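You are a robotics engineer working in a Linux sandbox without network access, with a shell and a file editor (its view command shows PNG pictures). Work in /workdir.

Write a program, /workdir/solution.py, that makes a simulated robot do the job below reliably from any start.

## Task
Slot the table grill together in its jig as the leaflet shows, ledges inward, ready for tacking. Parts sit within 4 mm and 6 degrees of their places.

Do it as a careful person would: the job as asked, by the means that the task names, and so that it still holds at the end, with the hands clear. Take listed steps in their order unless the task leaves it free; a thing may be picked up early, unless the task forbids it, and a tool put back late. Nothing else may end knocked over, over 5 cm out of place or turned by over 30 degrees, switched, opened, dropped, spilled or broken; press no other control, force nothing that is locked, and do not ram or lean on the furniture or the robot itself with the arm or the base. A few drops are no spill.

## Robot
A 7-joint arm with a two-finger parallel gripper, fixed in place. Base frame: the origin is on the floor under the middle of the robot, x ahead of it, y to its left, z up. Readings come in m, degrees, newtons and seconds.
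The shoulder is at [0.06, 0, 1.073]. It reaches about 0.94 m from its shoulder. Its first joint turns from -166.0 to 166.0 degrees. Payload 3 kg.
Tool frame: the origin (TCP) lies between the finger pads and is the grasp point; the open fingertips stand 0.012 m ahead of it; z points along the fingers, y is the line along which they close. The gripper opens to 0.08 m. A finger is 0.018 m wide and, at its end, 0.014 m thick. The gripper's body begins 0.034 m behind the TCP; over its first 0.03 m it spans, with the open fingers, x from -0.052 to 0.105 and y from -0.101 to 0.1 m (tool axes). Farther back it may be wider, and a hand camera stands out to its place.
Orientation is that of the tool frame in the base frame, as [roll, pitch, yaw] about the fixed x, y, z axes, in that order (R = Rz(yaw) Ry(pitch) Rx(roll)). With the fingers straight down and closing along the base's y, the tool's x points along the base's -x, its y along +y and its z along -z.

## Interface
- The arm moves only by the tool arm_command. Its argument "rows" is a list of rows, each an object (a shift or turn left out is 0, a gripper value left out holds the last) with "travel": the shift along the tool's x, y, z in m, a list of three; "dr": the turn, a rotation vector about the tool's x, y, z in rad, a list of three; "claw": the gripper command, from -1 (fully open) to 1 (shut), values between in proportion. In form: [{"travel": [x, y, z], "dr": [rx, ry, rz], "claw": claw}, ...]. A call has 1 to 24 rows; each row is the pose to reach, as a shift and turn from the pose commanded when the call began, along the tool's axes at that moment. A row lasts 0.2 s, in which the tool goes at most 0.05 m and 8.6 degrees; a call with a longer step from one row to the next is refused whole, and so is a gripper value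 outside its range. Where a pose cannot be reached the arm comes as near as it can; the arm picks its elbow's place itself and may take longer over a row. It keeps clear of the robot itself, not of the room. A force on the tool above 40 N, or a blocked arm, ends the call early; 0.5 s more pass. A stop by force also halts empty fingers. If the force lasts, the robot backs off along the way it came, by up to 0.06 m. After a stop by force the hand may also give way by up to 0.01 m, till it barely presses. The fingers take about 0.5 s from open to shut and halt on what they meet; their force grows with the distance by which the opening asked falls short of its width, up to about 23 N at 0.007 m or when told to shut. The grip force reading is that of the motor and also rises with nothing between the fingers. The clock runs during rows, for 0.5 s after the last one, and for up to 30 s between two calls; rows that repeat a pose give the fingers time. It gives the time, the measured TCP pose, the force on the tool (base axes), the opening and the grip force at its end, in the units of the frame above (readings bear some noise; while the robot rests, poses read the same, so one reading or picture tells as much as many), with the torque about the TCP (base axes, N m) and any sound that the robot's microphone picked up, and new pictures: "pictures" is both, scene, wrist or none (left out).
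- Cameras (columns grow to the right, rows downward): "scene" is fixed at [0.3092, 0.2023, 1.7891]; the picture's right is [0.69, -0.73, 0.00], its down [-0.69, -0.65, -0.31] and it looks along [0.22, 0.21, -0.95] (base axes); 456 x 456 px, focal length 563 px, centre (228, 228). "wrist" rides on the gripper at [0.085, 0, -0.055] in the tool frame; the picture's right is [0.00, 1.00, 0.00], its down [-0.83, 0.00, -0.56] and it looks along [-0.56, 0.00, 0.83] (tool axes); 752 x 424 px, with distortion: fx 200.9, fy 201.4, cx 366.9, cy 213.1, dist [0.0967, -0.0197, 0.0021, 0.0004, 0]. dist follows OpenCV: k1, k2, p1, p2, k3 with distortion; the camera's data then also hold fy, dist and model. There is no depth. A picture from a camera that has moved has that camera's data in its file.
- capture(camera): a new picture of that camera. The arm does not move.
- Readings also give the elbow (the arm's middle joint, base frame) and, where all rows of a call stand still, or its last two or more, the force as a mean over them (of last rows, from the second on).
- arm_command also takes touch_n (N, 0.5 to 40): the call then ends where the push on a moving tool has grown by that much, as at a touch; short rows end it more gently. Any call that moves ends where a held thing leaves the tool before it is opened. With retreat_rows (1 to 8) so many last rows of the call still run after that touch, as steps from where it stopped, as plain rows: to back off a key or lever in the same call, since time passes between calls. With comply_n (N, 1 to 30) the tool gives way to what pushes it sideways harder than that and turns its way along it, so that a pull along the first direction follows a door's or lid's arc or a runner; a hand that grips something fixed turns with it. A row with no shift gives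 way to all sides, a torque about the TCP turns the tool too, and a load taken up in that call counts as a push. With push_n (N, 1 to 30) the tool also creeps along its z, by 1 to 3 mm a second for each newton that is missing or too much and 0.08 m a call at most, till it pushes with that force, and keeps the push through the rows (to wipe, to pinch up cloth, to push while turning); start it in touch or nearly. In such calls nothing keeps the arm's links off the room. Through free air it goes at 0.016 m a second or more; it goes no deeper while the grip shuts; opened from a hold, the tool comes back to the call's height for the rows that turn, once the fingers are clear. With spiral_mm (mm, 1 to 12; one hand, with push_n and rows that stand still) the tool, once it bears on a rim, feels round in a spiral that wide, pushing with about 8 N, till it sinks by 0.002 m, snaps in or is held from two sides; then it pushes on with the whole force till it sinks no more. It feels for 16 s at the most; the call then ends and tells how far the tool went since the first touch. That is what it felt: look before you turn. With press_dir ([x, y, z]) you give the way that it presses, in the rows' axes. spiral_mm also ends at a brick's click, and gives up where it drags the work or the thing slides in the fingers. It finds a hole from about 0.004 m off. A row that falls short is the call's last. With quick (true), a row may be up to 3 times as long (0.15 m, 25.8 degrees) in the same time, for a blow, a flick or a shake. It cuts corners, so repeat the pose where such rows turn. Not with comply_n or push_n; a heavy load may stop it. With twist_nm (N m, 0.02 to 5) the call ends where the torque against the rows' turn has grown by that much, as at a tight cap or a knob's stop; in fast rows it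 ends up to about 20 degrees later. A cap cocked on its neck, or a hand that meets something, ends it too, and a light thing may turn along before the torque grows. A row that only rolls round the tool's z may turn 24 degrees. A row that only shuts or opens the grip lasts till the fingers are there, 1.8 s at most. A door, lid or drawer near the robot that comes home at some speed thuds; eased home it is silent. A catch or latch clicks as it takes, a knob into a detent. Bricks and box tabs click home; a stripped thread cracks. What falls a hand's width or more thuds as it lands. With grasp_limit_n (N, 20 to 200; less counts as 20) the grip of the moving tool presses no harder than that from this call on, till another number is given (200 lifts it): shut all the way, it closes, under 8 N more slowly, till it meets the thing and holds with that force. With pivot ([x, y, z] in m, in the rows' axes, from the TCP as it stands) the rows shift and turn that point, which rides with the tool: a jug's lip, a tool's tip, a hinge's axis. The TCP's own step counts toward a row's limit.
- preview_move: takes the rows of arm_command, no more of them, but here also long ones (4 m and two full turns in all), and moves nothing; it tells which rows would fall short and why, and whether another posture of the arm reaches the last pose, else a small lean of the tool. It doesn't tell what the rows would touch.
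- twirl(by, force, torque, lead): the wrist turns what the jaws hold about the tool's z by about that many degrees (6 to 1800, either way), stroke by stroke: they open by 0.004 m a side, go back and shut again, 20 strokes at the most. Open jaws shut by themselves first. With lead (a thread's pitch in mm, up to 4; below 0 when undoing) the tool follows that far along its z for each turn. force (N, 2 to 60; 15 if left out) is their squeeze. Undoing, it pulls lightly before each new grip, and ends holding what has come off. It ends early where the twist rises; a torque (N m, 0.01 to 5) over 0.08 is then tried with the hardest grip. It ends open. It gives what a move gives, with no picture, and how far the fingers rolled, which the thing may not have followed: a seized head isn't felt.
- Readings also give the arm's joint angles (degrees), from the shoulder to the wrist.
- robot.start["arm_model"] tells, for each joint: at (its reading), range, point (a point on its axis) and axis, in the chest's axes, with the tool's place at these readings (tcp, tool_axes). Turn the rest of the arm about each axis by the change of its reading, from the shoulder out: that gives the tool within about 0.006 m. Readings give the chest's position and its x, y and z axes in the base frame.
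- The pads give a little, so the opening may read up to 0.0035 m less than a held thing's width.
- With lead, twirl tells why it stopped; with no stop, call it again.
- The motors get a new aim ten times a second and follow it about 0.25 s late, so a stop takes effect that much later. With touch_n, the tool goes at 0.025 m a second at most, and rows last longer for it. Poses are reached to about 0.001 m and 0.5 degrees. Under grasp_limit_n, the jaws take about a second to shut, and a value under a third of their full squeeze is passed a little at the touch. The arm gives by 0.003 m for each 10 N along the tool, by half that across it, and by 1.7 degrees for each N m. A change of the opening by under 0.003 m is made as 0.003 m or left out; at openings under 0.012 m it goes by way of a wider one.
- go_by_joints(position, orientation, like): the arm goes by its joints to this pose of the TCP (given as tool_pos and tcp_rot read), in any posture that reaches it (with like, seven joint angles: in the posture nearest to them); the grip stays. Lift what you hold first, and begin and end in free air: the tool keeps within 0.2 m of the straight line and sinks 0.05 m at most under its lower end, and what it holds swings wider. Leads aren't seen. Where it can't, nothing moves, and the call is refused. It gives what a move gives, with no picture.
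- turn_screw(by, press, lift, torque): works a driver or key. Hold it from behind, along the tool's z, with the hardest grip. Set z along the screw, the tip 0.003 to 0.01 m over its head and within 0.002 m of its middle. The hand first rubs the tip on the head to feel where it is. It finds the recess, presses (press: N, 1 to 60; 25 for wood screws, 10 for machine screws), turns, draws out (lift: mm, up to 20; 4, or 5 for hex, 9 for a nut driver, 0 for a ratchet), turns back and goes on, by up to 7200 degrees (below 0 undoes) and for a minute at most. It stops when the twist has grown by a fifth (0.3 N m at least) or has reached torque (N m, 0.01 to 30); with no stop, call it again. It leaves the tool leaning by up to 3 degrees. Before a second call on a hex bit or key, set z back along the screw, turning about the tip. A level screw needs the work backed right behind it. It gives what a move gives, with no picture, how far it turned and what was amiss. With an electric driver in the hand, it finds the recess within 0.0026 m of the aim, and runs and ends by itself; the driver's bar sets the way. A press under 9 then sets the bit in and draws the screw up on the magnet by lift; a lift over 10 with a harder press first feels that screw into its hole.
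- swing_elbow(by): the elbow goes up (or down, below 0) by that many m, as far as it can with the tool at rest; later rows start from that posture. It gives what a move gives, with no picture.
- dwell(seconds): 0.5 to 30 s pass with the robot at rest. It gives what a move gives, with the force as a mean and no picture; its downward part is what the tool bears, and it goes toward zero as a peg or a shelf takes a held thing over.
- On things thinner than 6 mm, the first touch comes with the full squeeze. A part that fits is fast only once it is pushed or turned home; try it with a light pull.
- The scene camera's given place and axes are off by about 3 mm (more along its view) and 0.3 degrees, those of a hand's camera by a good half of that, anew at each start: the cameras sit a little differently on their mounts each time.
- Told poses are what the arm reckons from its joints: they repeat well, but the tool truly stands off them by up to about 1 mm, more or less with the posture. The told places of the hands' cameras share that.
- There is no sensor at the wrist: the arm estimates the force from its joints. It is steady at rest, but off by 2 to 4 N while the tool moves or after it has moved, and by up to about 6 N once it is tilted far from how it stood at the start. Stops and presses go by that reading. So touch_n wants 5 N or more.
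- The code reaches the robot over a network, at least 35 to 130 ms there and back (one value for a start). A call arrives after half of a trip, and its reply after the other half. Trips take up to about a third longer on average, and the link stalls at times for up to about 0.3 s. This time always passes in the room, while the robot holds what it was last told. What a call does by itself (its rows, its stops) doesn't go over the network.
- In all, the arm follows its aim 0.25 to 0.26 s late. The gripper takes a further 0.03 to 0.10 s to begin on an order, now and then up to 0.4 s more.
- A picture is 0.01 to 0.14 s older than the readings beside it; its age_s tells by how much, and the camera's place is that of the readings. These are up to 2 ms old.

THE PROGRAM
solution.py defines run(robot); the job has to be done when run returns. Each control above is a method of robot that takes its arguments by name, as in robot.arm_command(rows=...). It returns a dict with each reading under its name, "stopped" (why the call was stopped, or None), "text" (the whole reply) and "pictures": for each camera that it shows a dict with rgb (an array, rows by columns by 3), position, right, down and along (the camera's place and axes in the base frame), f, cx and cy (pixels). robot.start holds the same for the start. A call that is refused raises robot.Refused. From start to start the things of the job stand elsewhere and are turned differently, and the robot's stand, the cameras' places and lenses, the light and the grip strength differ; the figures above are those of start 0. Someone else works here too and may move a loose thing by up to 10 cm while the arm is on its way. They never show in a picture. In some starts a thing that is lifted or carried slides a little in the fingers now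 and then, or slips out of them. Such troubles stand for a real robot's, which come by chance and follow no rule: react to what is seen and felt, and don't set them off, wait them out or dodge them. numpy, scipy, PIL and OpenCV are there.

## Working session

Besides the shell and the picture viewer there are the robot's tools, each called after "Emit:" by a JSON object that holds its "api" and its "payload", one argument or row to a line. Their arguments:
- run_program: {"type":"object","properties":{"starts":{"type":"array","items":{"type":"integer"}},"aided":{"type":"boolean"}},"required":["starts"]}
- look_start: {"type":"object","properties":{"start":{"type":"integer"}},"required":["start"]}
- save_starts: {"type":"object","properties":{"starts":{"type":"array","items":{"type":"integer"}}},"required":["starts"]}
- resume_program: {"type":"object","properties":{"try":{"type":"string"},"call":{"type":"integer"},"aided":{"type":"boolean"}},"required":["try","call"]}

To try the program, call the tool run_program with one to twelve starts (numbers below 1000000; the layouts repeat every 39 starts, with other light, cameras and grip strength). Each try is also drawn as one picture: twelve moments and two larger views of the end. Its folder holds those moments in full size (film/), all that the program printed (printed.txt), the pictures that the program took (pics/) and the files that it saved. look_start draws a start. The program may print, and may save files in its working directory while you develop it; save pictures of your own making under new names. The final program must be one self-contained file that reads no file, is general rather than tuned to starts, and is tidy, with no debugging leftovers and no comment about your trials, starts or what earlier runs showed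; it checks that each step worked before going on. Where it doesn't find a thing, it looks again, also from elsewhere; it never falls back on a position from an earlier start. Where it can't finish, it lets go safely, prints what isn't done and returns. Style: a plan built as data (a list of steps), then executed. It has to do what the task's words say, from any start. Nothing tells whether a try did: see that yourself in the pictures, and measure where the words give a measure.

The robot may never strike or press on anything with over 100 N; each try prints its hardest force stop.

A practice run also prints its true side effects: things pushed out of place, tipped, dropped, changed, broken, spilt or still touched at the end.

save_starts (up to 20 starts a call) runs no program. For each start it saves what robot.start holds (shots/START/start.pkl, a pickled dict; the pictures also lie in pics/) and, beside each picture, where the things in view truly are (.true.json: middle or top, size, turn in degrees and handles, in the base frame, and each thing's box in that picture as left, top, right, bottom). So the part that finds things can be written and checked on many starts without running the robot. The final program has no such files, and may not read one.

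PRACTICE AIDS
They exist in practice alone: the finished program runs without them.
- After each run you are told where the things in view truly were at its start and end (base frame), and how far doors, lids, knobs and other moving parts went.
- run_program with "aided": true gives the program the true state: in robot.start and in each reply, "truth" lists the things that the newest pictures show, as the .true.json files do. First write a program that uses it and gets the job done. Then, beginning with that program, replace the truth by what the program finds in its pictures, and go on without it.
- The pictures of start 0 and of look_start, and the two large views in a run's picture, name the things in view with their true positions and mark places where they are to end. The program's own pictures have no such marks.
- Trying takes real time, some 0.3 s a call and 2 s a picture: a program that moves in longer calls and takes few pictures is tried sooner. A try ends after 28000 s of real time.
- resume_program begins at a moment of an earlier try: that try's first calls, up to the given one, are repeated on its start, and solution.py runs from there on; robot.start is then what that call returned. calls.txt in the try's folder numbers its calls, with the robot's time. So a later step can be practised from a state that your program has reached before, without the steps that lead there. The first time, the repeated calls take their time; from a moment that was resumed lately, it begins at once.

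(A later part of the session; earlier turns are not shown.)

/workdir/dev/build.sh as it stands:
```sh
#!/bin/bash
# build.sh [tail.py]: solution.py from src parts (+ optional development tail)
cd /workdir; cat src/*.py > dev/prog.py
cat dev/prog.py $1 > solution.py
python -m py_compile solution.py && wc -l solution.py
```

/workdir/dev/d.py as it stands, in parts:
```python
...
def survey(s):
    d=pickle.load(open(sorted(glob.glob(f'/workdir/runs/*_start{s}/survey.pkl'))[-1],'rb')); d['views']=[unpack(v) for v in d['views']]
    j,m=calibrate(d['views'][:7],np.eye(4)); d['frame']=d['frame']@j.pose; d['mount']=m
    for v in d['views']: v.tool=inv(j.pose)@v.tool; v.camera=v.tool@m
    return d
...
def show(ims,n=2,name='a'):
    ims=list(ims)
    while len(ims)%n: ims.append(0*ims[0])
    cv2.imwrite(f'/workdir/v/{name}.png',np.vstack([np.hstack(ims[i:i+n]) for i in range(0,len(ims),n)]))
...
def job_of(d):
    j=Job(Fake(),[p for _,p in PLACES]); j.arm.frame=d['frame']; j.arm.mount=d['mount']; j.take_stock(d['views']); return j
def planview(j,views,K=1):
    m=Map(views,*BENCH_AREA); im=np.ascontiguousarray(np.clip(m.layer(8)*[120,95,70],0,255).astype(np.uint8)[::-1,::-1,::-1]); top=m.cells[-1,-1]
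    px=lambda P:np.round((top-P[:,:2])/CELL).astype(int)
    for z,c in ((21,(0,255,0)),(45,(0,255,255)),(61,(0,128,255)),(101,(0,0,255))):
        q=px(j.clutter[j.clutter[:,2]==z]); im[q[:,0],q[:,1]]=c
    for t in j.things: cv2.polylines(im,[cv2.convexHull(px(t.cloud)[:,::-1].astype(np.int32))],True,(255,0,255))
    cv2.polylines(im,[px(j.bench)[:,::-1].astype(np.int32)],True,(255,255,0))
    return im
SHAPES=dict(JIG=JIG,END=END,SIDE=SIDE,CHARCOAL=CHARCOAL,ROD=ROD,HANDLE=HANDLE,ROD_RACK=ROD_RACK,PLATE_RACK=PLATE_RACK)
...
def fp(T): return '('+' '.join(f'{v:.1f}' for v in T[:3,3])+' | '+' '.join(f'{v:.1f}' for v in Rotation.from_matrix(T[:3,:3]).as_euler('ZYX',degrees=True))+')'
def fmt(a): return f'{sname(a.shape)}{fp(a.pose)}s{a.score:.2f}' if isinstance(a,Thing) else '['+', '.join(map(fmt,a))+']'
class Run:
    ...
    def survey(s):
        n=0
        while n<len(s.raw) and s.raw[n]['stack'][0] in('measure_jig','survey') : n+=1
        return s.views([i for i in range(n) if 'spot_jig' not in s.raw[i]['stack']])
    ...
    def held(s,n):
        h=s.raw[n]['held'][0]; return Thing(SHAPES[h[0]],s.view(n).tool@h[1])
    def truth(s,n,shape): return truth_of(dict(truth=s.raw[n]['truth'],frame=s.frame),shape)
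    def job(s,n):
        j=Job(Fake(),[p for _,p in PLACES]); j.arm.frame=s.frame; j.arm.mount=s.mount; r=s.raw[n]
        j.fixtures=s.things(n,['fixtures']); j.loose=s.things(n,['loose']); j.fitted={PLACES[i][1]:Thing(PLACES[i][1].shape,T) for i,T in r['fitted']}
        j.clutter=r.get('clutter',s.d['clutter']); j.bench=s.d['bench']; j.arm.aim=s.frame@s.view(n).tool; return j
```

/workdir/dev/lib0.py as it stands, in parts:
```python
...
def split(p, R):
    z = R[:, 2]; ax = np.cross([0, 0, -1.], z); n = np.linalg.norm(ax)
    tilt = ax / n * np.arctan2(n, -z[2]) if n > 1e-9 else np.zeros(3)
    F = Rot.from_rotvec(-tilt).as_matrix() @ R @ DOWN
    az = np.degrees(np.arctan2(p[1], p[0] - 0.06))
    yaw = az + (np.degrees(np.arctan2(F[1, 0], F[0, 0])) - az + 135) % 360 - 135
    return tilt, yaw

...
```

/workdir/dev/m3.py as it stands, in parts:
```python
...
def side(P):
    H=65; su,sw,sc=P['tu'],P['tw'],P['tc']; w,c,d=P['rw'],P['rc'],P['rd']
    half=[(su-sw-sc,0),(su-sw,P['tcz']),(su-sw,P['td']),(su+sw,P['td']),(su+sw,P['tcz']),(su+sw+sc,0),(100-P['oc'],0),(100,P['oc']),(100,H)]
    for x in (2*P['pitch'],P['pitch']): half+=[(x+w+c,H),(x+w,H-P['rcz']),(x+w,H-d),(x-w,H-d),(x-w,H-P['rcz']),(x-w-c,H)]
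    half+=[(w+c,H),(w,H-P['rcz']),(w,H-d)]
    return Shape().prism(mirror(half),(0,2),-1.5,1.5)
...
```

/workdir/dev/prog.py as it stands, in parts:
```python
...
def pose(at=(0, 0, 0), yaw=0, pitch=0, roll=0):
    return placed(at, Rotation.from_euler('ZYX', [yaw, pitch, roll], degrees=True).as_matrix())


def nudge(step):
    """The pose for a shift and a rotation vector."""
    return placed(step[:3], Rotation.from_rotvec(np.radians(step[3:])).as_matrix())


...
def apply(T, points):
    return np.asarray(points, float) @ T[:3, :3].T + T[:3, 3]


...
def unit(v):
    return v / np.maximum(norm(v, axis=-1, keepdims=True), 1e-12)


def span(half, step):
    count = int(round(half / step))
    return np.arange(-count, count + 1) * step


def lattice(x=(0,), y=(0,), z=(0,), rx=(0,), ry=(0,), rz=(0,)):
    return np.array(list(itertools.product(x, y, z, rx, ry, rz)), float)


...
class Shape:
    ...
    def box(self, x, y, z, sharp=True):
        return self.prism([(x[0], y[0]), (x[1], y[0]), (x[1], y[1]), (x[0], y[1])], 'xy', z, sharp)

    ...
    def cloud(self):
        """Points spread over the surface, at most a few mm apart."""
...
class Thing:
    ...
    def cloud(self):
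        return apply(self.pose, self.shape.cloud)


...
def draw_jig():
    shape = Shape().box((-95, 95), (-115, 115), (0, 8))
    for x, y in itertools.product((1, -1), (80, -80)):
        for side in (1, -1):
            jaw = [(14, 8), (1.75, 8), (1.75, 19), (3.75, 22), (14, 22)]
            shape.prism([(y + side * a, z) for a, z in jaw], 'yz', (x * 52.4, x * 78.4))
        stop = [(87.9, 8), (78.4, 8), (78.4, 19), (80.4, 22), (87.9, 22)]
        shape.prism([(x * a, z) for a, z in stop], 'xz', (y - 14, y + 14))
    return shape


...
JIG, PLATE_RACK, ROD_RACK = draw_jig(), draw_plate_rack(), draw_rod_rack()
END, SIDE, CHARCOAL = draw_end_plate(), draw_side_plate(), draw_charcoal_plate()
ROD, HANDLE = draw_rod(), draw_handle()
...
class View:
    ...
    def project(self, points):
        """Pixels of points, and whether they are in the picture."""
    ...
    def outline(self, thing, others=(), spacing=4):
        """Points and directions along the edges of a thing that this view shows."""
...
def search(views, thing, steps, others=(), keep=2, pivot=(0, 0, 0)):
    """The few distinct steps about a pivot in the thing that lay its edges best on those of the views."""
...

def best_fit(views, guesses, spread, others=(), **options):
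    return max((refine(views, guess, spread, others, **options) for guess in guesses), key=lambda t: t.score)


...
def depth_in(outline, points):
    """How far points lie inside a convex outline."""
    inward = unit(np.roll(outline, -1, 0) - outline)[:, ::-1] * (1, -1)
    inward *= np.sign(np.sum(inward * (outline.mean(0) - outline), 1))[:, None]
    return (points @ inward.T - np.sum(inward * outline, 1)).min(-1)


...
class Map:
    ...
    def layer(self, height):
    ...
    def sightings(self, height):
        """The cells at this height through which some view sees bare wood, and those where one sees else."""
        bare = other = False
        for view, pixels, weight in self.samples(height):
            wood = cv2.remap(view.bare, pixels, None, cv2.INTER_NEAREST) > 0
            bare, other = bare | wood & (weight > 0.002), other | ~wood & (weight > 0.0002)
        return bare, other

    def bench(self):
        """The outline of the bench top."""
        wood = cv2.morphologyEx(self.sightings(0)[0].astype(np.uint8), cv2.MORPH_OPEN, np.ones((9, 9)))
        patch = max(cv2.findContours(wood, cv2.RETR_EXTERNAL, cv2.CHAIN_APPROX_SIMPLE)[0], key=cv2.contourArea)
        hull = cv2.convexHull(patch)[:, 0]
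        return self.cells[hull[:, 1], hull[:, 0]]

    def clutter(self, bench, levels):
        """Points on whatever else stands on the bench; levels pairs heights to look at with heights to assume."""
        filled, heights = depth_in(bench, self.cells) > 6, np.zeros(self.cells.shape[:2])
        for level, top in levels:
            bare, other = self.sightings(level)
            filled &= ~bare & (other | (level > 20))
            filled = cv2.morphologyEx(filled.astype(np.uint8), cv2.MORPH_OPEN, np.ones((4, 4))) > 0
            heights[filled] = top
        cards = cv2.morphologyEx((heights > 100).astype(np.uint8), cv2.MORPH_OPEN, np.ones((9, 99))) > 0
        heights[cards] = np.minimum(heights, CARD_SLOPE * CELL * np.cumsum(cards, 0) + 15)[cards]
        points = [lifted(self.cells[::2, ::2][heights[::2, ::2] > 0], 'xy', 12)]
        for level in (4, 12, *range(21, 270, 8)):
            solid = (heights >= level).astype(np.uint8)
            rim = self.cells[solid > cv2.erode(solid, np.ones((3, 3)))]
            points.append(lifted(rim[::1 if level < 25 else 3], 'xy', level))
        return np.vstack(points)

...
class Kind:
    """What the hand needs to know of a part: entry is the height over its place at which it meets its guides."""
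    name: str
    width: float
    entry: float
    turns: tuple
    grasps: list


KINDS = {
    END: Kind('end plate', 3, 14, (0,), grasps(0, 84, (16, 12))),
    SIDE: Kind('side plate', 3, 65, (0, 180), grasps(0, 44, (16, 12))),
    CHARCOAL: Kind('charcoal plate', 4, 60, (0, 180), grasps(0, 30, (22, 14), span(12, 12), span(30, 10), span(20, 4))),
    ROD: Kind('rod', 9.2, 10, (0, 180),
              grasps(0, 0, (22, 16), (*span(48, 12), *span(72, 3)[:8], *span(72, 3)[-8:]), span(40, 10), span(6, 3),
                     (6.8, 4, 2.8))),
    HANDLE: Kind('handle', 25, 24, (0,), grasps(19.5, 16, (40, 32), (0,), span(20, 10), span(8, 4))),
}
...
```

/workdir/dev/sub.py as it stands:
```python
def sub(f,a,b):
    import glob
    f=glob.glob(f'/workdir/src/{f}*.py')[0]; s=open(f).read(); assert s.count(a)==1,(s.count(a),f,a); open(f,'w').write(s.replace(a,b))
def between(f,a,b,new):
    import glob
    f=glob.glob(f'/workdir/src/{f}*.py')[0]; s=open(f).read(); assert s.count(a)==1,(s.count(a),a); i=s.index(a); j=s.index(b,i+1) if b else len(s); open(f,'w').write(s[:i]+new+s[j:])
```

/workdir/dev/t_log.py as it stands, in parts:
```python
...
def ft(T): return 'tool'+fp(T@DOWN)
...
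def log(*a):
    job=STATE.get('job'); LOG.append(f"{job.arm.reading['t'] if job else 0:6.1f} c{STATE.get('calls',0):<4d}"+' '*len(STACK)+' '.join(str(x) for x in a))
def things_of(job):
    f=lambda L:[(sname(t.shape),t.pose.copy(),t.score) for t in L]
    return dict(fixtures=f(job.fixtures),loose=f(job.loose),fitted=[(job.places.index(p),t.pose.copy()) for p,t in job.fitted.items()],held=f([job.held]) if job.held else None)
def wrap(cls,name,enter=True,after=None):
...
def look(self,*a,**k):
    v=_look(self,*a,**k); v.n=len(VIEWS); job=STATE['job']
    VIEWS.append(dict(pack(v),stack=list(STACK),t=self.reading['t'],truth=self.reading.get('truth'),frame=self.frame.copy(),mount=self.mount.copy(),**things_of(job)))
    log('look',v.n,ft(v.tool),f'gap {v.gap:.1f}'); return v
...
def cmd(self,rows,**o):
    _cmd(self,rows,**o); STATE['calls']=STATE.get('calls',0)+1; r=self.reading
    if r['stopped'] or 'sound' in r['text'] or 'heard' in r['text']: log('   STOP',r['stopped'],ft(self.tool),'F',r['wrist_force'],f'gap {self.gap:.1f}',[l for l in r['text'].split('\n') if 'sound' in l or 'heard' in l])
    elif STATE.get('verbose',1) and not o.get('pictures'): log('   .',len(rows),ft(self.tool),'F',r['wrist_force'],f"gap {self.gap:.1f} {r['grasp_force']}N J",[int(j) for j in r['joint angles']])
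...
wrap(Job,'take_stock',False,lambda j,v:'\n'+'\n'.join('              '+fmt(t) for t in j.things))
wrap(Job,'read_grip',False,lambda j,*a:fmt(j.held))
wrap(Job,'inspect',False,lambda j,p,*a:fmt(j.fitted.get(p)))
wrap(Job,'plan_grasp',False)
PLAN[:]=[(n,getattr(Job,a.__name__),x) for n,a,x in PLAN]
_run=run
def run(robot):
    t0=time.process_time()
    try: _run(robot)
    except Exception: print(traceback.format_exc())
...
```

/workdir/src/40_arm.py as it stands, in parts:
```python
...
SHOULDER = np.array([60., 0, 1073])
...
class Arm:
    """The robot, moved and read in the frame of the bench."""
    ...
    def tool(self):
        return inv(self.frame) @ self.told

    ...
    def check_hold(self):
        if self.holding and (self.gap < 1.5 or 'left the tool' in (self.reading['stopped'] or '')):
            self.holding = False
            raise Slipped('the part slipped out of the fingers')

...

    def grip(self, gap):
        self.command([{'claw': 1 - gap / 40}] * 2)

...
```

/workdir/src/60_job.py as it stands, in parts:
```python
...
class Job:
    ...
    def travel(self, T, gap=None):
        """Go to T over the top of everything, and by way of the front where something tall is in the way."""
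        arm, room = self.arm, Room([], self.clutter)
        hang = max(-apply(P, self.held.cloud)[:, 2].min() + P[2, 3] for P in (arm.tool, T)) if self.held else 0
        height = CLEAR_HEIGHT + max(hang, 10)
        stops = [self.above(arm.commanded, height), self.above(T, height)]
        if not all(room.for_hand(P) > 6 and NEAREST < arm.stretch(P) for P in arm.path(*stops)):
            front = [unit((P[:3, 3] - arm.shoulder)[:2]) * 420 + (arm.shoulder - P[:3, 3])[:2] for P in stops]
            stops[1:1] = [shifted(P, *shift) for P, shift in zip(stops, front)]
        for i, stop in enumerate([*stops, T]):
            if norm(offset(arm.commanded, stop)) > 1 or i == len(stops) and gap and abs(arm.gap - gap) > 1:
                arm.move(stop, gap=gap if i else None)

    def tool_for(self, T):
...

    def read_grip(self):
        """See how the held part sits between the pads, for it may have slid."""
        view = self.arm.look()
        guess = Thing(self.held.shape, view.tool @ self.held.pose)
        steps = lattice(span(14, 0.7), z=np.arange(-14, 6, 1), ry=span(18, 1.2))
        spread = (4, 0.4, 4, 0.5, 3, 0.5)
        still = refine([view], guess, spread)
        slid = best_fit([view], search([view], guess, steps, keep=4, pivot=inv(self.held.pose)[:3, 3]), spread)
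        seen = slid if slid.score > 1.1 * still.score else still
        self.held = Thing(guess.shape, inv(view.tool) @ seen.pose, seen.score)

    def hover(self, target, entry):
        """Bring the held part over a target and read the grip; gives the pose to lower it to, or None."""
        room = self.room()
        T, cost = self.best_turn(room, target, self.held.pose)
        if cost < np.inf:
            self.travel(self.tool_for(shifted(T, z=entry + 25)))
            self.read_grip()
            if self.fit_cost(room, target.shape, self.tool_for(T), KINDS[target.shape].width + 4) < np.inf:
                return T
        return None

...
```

View /workdir/v/a.png

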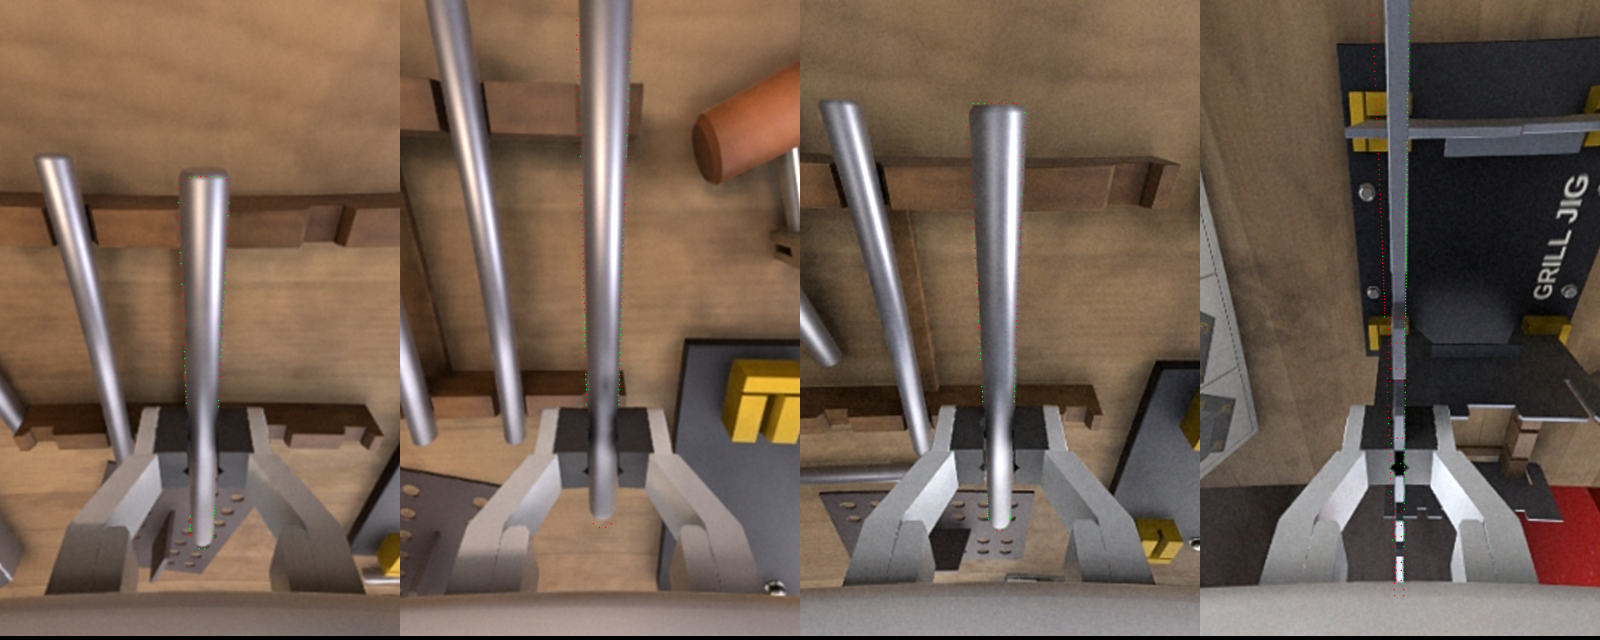

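```bash
cd /workdir/dev && rm -f ../v/a.png && python - <<'EOF'
from sub import *
sub('10',"""(y - 14, y + 14))
""","""(y - 14, y + 14))
        shape.box((x * 77, x * 89), (y / 2 - 6, y / 2 + 6), (8, 14), False)
""")
sub('30',"""        wood = cv2.morphologyEx(self.sightings(0)[0].astype(np.uint8), cv2.MORPH_OPEN, np.ones((9, 9)))
""","""        red, green, blue = self.layer(0).transpose(2, 0, 1)
        wood = (green > 0.55) & (green > 0.9 * red) & (blue < 1.2 * red)
        wood = cv2.morphologyEx(wood.astype(np.uint8), cv2.MORPH_OPEN, np.ones((9, 9)))
""")
sub('30',"""        filled, heights = depth_in(bench, self.cells) > 6, np.zeros(self.cells.shape[:2])
""","""        filled, heights = depth_in(bench, self.cells) > 6, np.zeros(self.cells.shape[:2])
        racks = [thing.cloud[:, :2] for thing in self.known if thing.shape is PLATE_RACK]
        if racks:
            filled &= depth_in(cv2.convexHull(np.vstack(racks).astype(np.float32))[:, 0], self.cells) < -20
""")
between('60','    def read_grip(','    def hover(','''    def read_grip(self):
        """See how the held part sits between the pads, for it may have slid."""
        view, kind = self.arm.look(), KINDS[self.held.shape]
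        guess = Thing(self.held.shape, view.tool @ self.held.pose)
        pads, slides = inv(self.held.pose)[:3, 3], np.arange(-kind.slide, 3, 0.7)
        seen = best_fit([view], search([view], guess, lattice(span(8, 0.5), z=slides), keep=3), (2, 0.4, 2, 0.5, 0.3, 0.5),
                        reaches=(2, 1.5))
        if guess.shape is not ROD:
            guesses = search([view], guess, lattice(span(8, 0.8), z=slides, ry=span(18, 1.2)), keep=4, pivot=pads)
            turned = best_fit([view], [seen, *guesses], (2, 0.4, 2, 0.5, 2, 0.5), reaches=(2, 1.5))
            seen = turned if turned.score > 1.05 * seen.score else seen
        self.held = Thing(guess.shape, inv(view.tool) @ seen.pose, seen.score)

''')
sub('50',"""    entry: float
""","""    entry: float
    slide: float
""")
sub('50',"'end plate', 3, 14,","'end plate', 3, 14, 32,")
sub('50',"'side plate', 3, 65,","'side plate', 3, 65, 32,")
sub('50',"'charcoal plate', 4, 60,","'charcoal plate', 4, 60, 10,")
sub('50',"'rod', 9.2, 10,","'rod', 9.2, 10, 4,")
sub('50',"'handle', 25, 24,","'handle', 25, 24, 10,")
sub('40','''    def grip(self''','''    def raise_elbow(self):
        """Bring the elbow back up where it has wandered to one side."""
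        elbow = np.array(self.reading['elbow']) * 1000 - SHOULDER
        wrist = apply(self.told, (0, 0, -207)) - SHOULDER
        if abs(elbow @ unit(np.cross(wrist, (0, 0, 1)))) > 90:
            self.reading = self.robot.swing_elbow(by=0.3)
            self.check_hold()

    def grip(self''')
sub('60','''        for i, stop in enumerate([*stops, T]):
''','''        for i, stop in enumerate([*stops, T]):
            if i == 1:
                arm.raise_elbow()
''')
EOF
python - <<'EOF'
s=open('/workdir/dev/t_log.py').read()
s=s.replace("wrap(Job,'plan_grasp',False)","wrap(Job,'plan_grasp',False)\n_re=Arm.raise_elbow\ndef re_(self):\n    r=self.reading; _re(self)\n    if r is not self.reading: STATE['calls']+=1; log('elbow',r['joint angles'],'->',self.reading['joint angles'],self.reading['stopped'],ft(self.tool),'lag',round(self.lag,1))\nArm.raise_elbow=re_")
s=s.replace("mount=self.mount.copy(),**things_of(job))","mount=self.mount.copy(),clutter=job.clutter,**things_of(job))")
s=s.replace("log('   STOP',r['stopped'],","log('   STOP',(r['stopped'] or '').replace('the force on the tool changed by as much as was asked','touch').split(';')[0],")
s=s.replace("wrap(Job,'read_grip',False,lambda j,*a:fmt(j.held))","""def true_held(j):
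    C={'grill rod':(ROD,(0,0,0)),'grill handle':(HANDLE,(24.5,0,12)),'charcoal plate':(CHARCOAL,(0,0,14)),'end plate':(END,(0,6,52.5)),'side plate':(SIDE,(0,0,32.5))}
    for t in j.arm.reading.get('truth') or []:
        if t['name'] in C and C[t['name']][0] is j.held.shape:
            e=apply(inv(j.arm.told),np.array(t['centre'])*1000)-apply(j.held.pose,C[t['name']][1])
            if norm(e)<30: return f"true-seen {e} tilt {t['tilt']}"
    return ''
wrap(Job,'read_grip',False,lambda j,*a:fmt(j.held)+' '+true_held(j))""")
open('/workdir/dev/t_log.py','w').write(s)
EOF
./build.sh dev/t_log.py; cat > e6.py <<'EOF'
from d import *
for r in ('013_start0',1,3):
    R=Run(r)
    for n,x in enumerate(R.raw):
        if x['stack'][-1]=='read_grip':
            j=R.job(n); v=R.view(n); h=x['held'][0]; j.held=Thing(SHAPES[h[0]],h[1]); j.arm.look=lambda:v; t0=time.time(); a=fmt(j.held); j.read_grip()
            print(r,n,a[:-5],'->',fmt(j.held),[fp(inv(v.tool)@T)[:16] for T in R.truth(n,j.held.shape) if norm(T[:3,3]-R.held(n).at)<40],round(time.time()-t0,1))
ims=[]
for s in (1,2,3,7):
    if s==7: d=survey(s); V=d['views']; j=job_of(d)
    else: R=Run(s); V=R.survey(); j=job_of(dict(frame=R.frame,mount=R.mount,views=V))
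    ims.append(planview(j,V))
show(ims)
EOF
python e6.py
```

```text
1517 solution.py
013_start0 16 ROD(0.2 0.0 7.6 | 180.0 0.2 180.0) -> ROD(-1.0 0.1 7.4 | -179.9 0.2 -180.0)s0.52 ['(0.8 0.2 7.6 | -'] 0.3
013_start0 19 ROD(23.9 0.0 7.6 | 180.0 -0.1 180.0) -> ROD(18.4 0.1 10.3 | -180.0 -0.0 180.0)s0.61 ['(23.4 0.2 10.5 |'] 0.3
013_start0 22 END(0.3 0.0 83.5 | 180.0 0.1 180.0) -> END(0.1 0.1 83.6 | -180.0 0.0 180.0)s0.73 ['(0.1 0.5 84.4 | '] 1.7
013_start0 26 END(-0.1 0.0 83.7 | 0.0 -0.1 180.0) -> END(0.4 0.0 83.8 | 0.0 0.0 -179.9)s0.73 ['(0.3 -0.4 84.2 |'] 1.7
013_start0 30 SIDE(0.3 0.0 43.8 | 180.0 0.1 180.0) -> SIDE(0.4 -0.3 43.5 | 180.0 0.1 179.6)s0.77 ['(0.2 -0.3 44.4 |'] 1.7
013_start0 34 SIDE(-0.6 0.0 43.9 | 180.0 -0.1 180.0) -> SIDE(-0.4 -0.2 43.7 | 180.0 -0.1 179.7)s0.76 ['(-0.8 0.5 44.8 |'] 1.7
1 16 ROD(-0.4 0.0 8.3 | 180.0 0.2 180.0) -> ROD(-0.8 0.1 9.7 | -180.0 0.2 180.0)s0.34 ['(2.2 -1.1 9.7 | '] 0.2
1 19 ROD(-0.1 0.0 8.1 | 180.0 0.1 180.0) -> ROD(-1.3 -0.2 13.7 | -179.9 0.1 -180.0)s0.39 ['(1.5 -1.2 8.6 | '] 0.3
1 22 ROD(35.6 0.0 13.2 | 180.0 9.9 180.0) -> ROD(34.6 0.2 15.9 | -179.8 9.8 -180.0)s0.63 ['(35.6 -0.5 16.4 '] 0.3
1 25 END(1.0 0.0 84.2 | 180.0 -0.4 180.0) -> END(0.8 0.0 84.6 | -180.0 -0.5 179.9)s0.68 ['(1.1 -1.3 85.3 |'] 1.7
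3 16 ROD(11.8 0.0 8.3 | 180.0 0.1 180.0) -> ROD(3.9 -0.1 12.6 | 180.0 0.2 180.0)s0.44 ['(11.3 -0.9 9.3 |'] 0.3
3 19 END(0.6 0.0 84.2 | 180.0 -0.3 180.0) -> END(-0.7 0.5 87.9 | -180.0 -0.8 -179.9)s0.56 ['(-0.1 -1.1 85.3 '] 1.7
3 23 END(0.2 0.0 84.2 | 0.0 0.1 180.0) -> END(-1.3 -0.2 88.1 | 0.1 0.3 -179.8)s0.57 ['(-0.6 -0.6 84.8 '] 1.7
3 27 SIDE(-0.3 0.0 44.7 | 180.0 -0.0 180.0) -> SIDE(-8.5 0.1 62.3 | 180.0 3.5 179.9)s0.60 ['(0.1 -0.9 60.0 |'] 1.8
3 28 SIDE(-11.4 0.0 54.6 | -179.9 4.4 179.8) -> SIDE(-8.7 0.1 59.5 | -179.8 7.8 179.9)s0.73 ['(-7.4 0.5 60.0 |'] 1.9
3 32 SIDE(0.0 0.0 44.1 | 180.0 -0.0 180.0) -> SIDE(-6.4 0.1 46.0 | -180.0 1.9 179.9)s0.59 ['(0.7 -0.4 44.7 |'] 1.8
```

```bash
cd /workdir/dev && rm -f ../v/a.png && cat > e7.py <<'EOF'
from d import *
ims=[]
for r,n in (('013_start0',22),(3,19),(3,27),(3,32),('013_start0',30),('013_start0',19),(1,19),(3,16)):
    R=Run(r); v=R.view(n); h=R.held(n)
    T=[T for T in R.truth(n,h.shape) if norm(T[:3,3]-h.at)<40][0]
    rel=inv(v.tool)@h.pose; tr=inv(v.tool)@T; 
    if n==27: rel[2,3]=tr[2,3]
    if h.shape is ROD: rel[0,3]=tr[0,3]; rel[2,3]=tr[2,3]
    t=Thing(h.shape,v.tool@rel)
    X,D=v.outline(t); m=abs(D@v.tool[:3,1])>0.8; uv=v.project(X[m])[0]
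    K=3; im=cv2.convertScaleAbs(cv2.resize(v.rgb[:,:,::-1],None,fx=K,fy=K,interpolation=cv2.INTER_CUBIC),alpha=1.3)
    for q in uv: 
        p=np.round((q+0.5)*K-0.5).astype(int); cv2.line(im,(1150,p[1]),(1175,p[1]),(0,255,0))
    ims.append(im[:1200,1010:1190])
show(ims,8)
EOF
python e7.py
```

```text
(no output)
```

View /workdir/v/a.png

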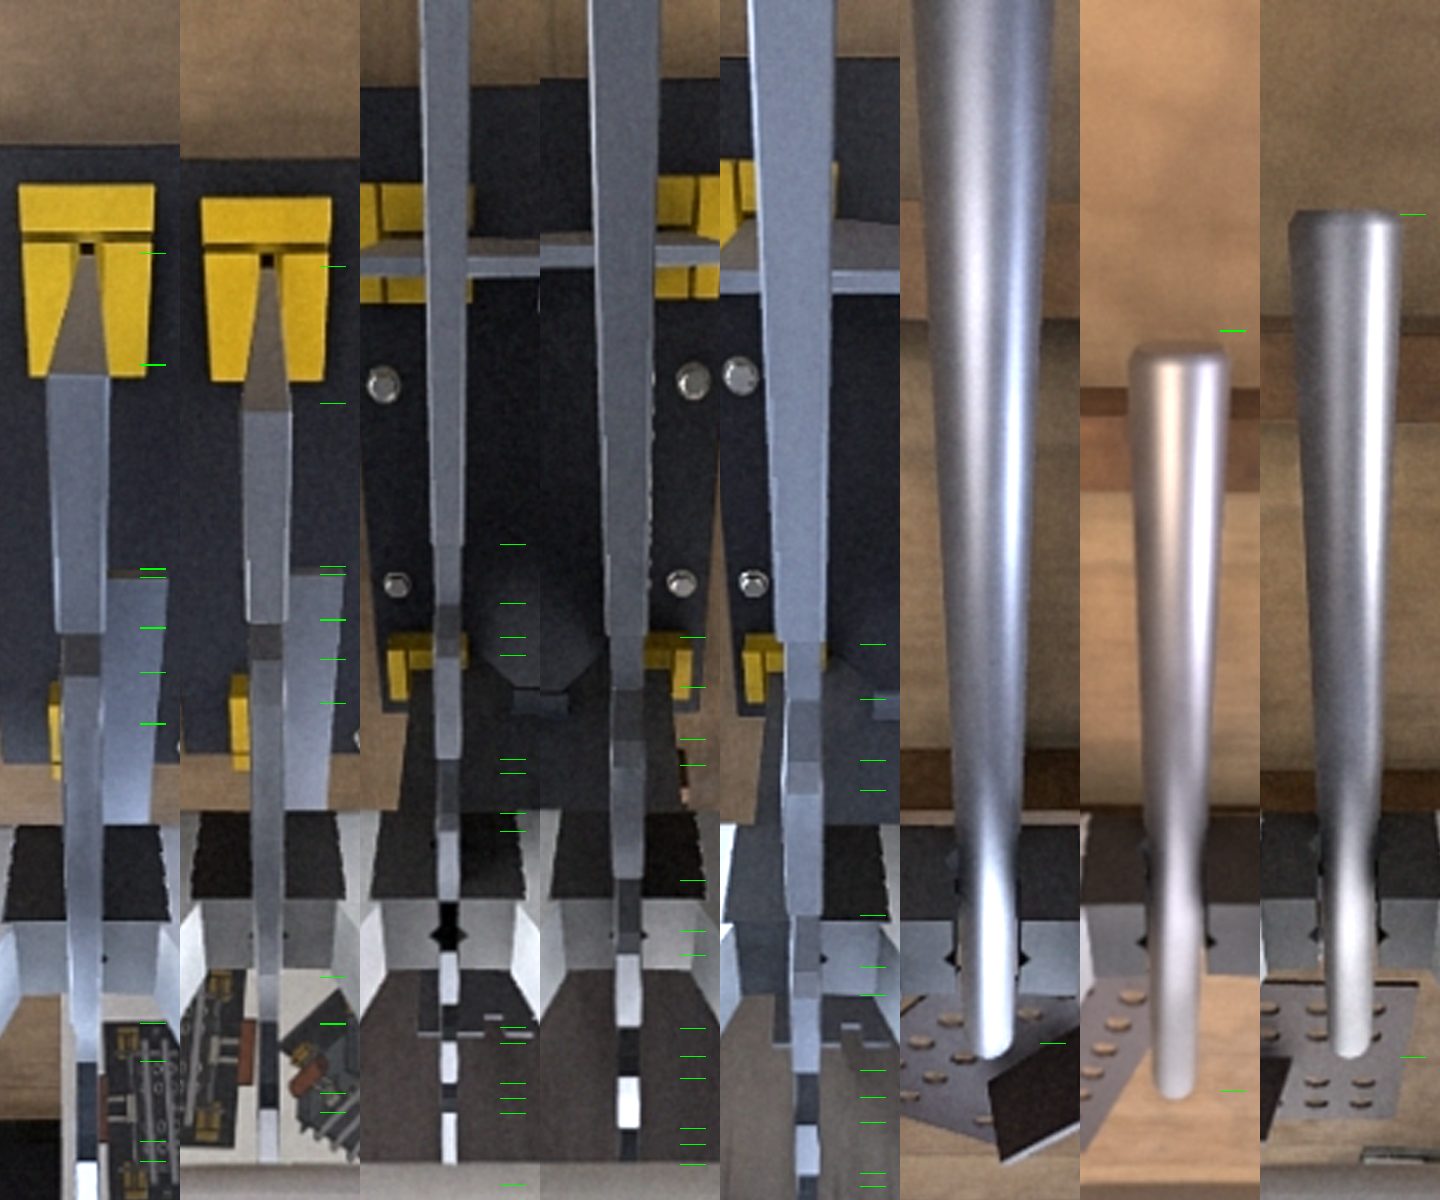

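```bash
cd /workdir/dev && cat > e8.py <<'EOF'
from d import *
def fit_edge_on(view, thing, steps, sig=1.2, cap=40, prior=(0.012,0.002,0.012)):
    points, directions = view.outline(thing, spacing=2)
    marks = apply(inv(thing.pose), points[abs(directions @ thing.pose[:3, 1]) > 0.95])
    marks = marks[abs(marks[:, 1]) < 1.6] * (1, 0, 1)
    marks = marks[np.unique(np.round(marks), axis=0, return_index=True)[1]]
    light = cv2.GaussianBlur(np.log(view.colour + 15), None, 0.7)
    change = cv2.GaussianBlur(np.sqrt(norm(cv2.Sobel(light, -1, 0, 1), axis=2)), None, sigmaX=0.6,sigmaY=sig)
    pivot = apply(inv(thing.pose), view.tool[:3, 3])
    turns = Rotation.from_rotvec(np.radians(steps[:, 3:])).as_matrix().transpose(0, 2, 1)
    pixels, inside = view.project(apply(thing.pose, (marks - pivot) @ turns + pivot + steps[:, None, :3]))
    at = np.round(pixels).astype(int) * inside[..., None]
    score = np.sum((change[at[..., 1], at[..., 0]]-0.45) * inside, 1)/len(marks)
    score=score-abs(steps[:,[0,2,4]])@np.array(prior)*0.4
    k=np.argmax(score); far=(abs(steps-steps[k])>3).any(1); k2=np.argmax(score*far)
    return Thing(thing.shape, thing.pose @ pose(pivot) @ nudge(steps[k]) @ pose(-pivot), score[k]),len(marks),score[k2],steps[k2]
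for r in ('013_start0',1,3):
    R=Run(r)
    for n,x in enumerate(R.raw):
        if x['stack'][-1]=='read_grip':
            v=R.view(n); h=R.held(n); t0=time.time()
            steps=lattice(span(8,0.4),z=np.arange(-3,2,0.4)) if h.shape is ROD else lattice(span(8,0.5),z=np.arange(-32,3,0.5),ry=span(12,0.5))
            t,m,s2,st=fit_edge_on(v,h,steps); t.pose=inv(v.tool)@t.pose
            print(r,n,fp(inv(v.tool)@h.pose)[:15],'->',fmt(t),m,f'{s2:.2f}',st[[0,2,4]],[fp(inv(v.tool)@T)[:16] for T in R.truth(n,h.shape) if norm(T[:3,3]-h.at)<40],round(time.time()-t0,1))
EOF
python e8.py
```

```text
013_start0 16 (0.2 0.0 7.6 |  -> ROD(-1.0 0.0 7.0 | -180.0 0.2 -180.0)s1.11 3 0.46 [ 1.6 -2.6  0. ] ['(0.8 0.2 7.6 | -'] 0.0
013_start0 19 (23.9 0.0 7.6 | -> ROD(23.9 0.0 8.2 | 180.0 -0.1 180.0)s1.19 1 1.18 [-3.2  0.6  0. ] ['(23.4 0.2 10.5 |'] 0.0
013_start0 22 (0.3 0.0 83.5 | -> END(1.1 0.0 83.5 | 180.0 -0.4 180.0)s0.74 11 0.61 [-3.   2.   4.5] ['(0.1 0.5 84.4 | '] 0.4
013_start0 26 (-0.1 0.0 83.7  -> END(1.6 -0.0 83.7 | 0.0 0.4 180.0)s0.67 14 0.60 [ 4.5  1.5 -3. ] ['(0.3 -0.4 84.2 |'] 0.5
013_start0 30 (0.3 0.0 43.8 | -> SIDE(0.8 0.0 43.3 | -180.0 0.1 -180.0)s0.47 12 0.37 [0.  2.5 7. ] ['(0.2 -0.3 44.4 |'] 0.3
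013_start0 34 (-0.6 0.0 43.9  -> SIDE(-0.6 0.0 43.9 | -180.0 -0.1 -180.0)s0.67 12 0.55 [ 3.5 -1.  -1.5] ['(-0.8 0.5 44.8 |'] 0.4
1 16 (-0.4 0.0 8.3 | -> ROD(-0.8 0.0 9.3 | -180.0 0.2 -180.0)s0.93 3 0.27 [-2.8  0.2  0. ] ['(2.2 -1.1 9.7 | '] 0.0
1 19 (-0.1 0.0 8.1 | -> ROD(-1.3 0.0 8.3 | -180.0 0.1 -180.0)s0.79 3 0.10 [-4.   1.8  0. ] ['(1.5 -1.2 8.6 | '] 0.0
1 22 (35.6 0.0 13.2  -> ROD(35.2 -0.0 15.8 | -180.0 9.9 -180.0)s0.42 1 0.41 [-3.2 -0.6  0. ] ['(35.6 -0.5 16.4 '] 0.0
1 25 (1.0 0.0 84.2 | -> END(1.8 0.0 84.7 | 180.0 -0.9 180.0)s0.69 10 0.46 [-5.   2.   3.5] ['(1.1 -1.3 85.3 |'] 0.3
3 16 (11.8 0.0 8.3 | -> ROD(11.4 0.0 9.3 | -180.0 0.1 -180.0)s0.62 3 0.20 [-2.8  0.2  0. ] ['(11.3 -0.9 9.3 |'] 0.0
3 19 (0.6 0.0 84.2 | -> END(0.1 0.0 84.7 | 180.0 -0.3 180.0)s0.70 12 0.53 [-5.   2.   3.5] ['(-0.1 -1.1 85.3 '] 0.4
3 23 (0.2 -0.0 84.2  -> END(1.5 -0.0 84.7 | 0.0 0.6 180.0)s0.70 11 0.60 [ 5.  2. -3.] ['(-0.6 -0.6 84.8 '] 0.4
3 27 (-0.3 -0.0 44.7 -> SIDE(0.6 -0.0 59.7 | -180.0 -0.5 -180.0)s0.90 13 0.81 [  3. -17.  -1.] ['(0.1 -0.9 60.0 |'] 0.4
3 28 (-11.4 0.0 54.6 -> SIDE(-9.1 0.0 59.7 | -179.9 7.9 179.8)s0.60 19 0.46 [  0.  -10.   -6.5] ['(-7.4 0.5 60.0 |'] 0.6
3 32 (0.0 0.0 44.1 | -> SIDE(0.0 0.0 44.1 | -180.0 -0.0 -180.0)s0.78 13 0.68 [ 3.5 -1.5 -1. ] ['(0.7 -0.4 44.7 |'] 0.4
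```

```bash
cd /workdir/dev && python - <<'EOF'
from sub import *
sub('20','''def best_fit(''','''def search_edge_on(view, thing, steps, pivot):
    """For a held part that shows edge-on: the step that lays its corners best on the marks along it."""
    points, directions = view.outline(thing, spacing=2)
    marks = apply(inv(thing.pose), points[abs(directions @ thing.pose[:3, 1]) > 0.95])
    marks = marks[abs(marks[:, 1]) < 1.6] * (1, 0, 1)
    marks = marks[np.unique(np.round(marks), axis=0, return_index=True)[1]]
    light = cv2.GaussianBlur(np.log(view.colour + 15), None, 0.7)
    change = cv2.GaussianBlur(np.sqrt(norm(cv2.Sobel(light, -1, 0, 1), axis=2)), None, 0.6, sigmaY=1.2) - 0.45
    turns = Rotation.from_rotvec(np.radians(steps[:, 3:])).as_matrix().transpose(0, 2, 1)
    pixels, inside = view.project(apply(thing.pose, (marks - pivot) @ turns + pivot + steps[:, None, :3]))
    at = np.round(pixels).astype(int) * inside[..., None]
    scores = np.sum(change[at[..., 1], at[..., 0]] * inside, 1) / max(len(marks), 2)
    return steps[np.argmax(scores - abs(steps) @ (0.008, 0, 0.001, 0, 0.008, 0))]


def best_fit(''')
between('60','    def read_grip(','    def hover(','''    def read_grip(self):
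        """See how the held part sits between the pads, for it may have slid."""
        view, shape = self.arm.look(), self.held.shape
        seen, pads = Thing(shape, view.tool @ self.held.pose), inv(self.held.pose)[:3, 3]
        slides, spread = np.arange(-KINDS[shape].slide, 2, 0.5), (2, 0.4, 2, 0.5, 2, 0.5)
        if shape in (CHARCOAL, HANDLE):
            guesses = search([view], seen, lattice(span(6, 1), z=slides[::2], ry=span(18, 1.5)), keep=3, pivot=pads)
            seen = best_fit([view], [seen, *guesses], spread)
        else:
            step = search_edge_on(view, seen, lattice(span(8, 0.5), z=slides, ry=span(12 * (shape is not ROD), 0.5)), pads)
            if shape is ROD or abs(step).max() > 2.2:
                seen = Thing(shape, seen.pose @ pose(pads) @ nudge(step) @ pose(-pads))
        self.held = Thing(shape, inv(view.tool) @ seen.pose, seen.score)

''')
sub('50',"'rod', 9.2, 10, 4,","'rod', 9.2, 10, 3,")
EOF
./build.sh dev/t_log.py; cat > L.sh <<'EOF'
#!/bin/bash
# L.sh start pattern [lines] [all]: the log of the newest run of a start from the first line that matches
d=$(ls -d /workdir/runs/*_start$1 | tail -1); [ -d /workdir/runs/$1 ] && d=/workdir/runs/$1
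if [ -n "$4" ]; then awk "/$2/&&!f{f=1} f" $d/log.txt | cut -c1-190 | head -${3:-40}
else awk "/$2/&&!f{f=1} f" $d/log.txt | grep -v '  \. \|feel_to\|plan_grasp\|line_up\| -> True  $\|> None  cpu\| release$\| hover \| check \| locate [A-Z]\| take \| lower ' | cut -c1-190 | head -${3:-40}; fi
EOF
chmod +x L.sh
```

```text
1533 solution.py
```

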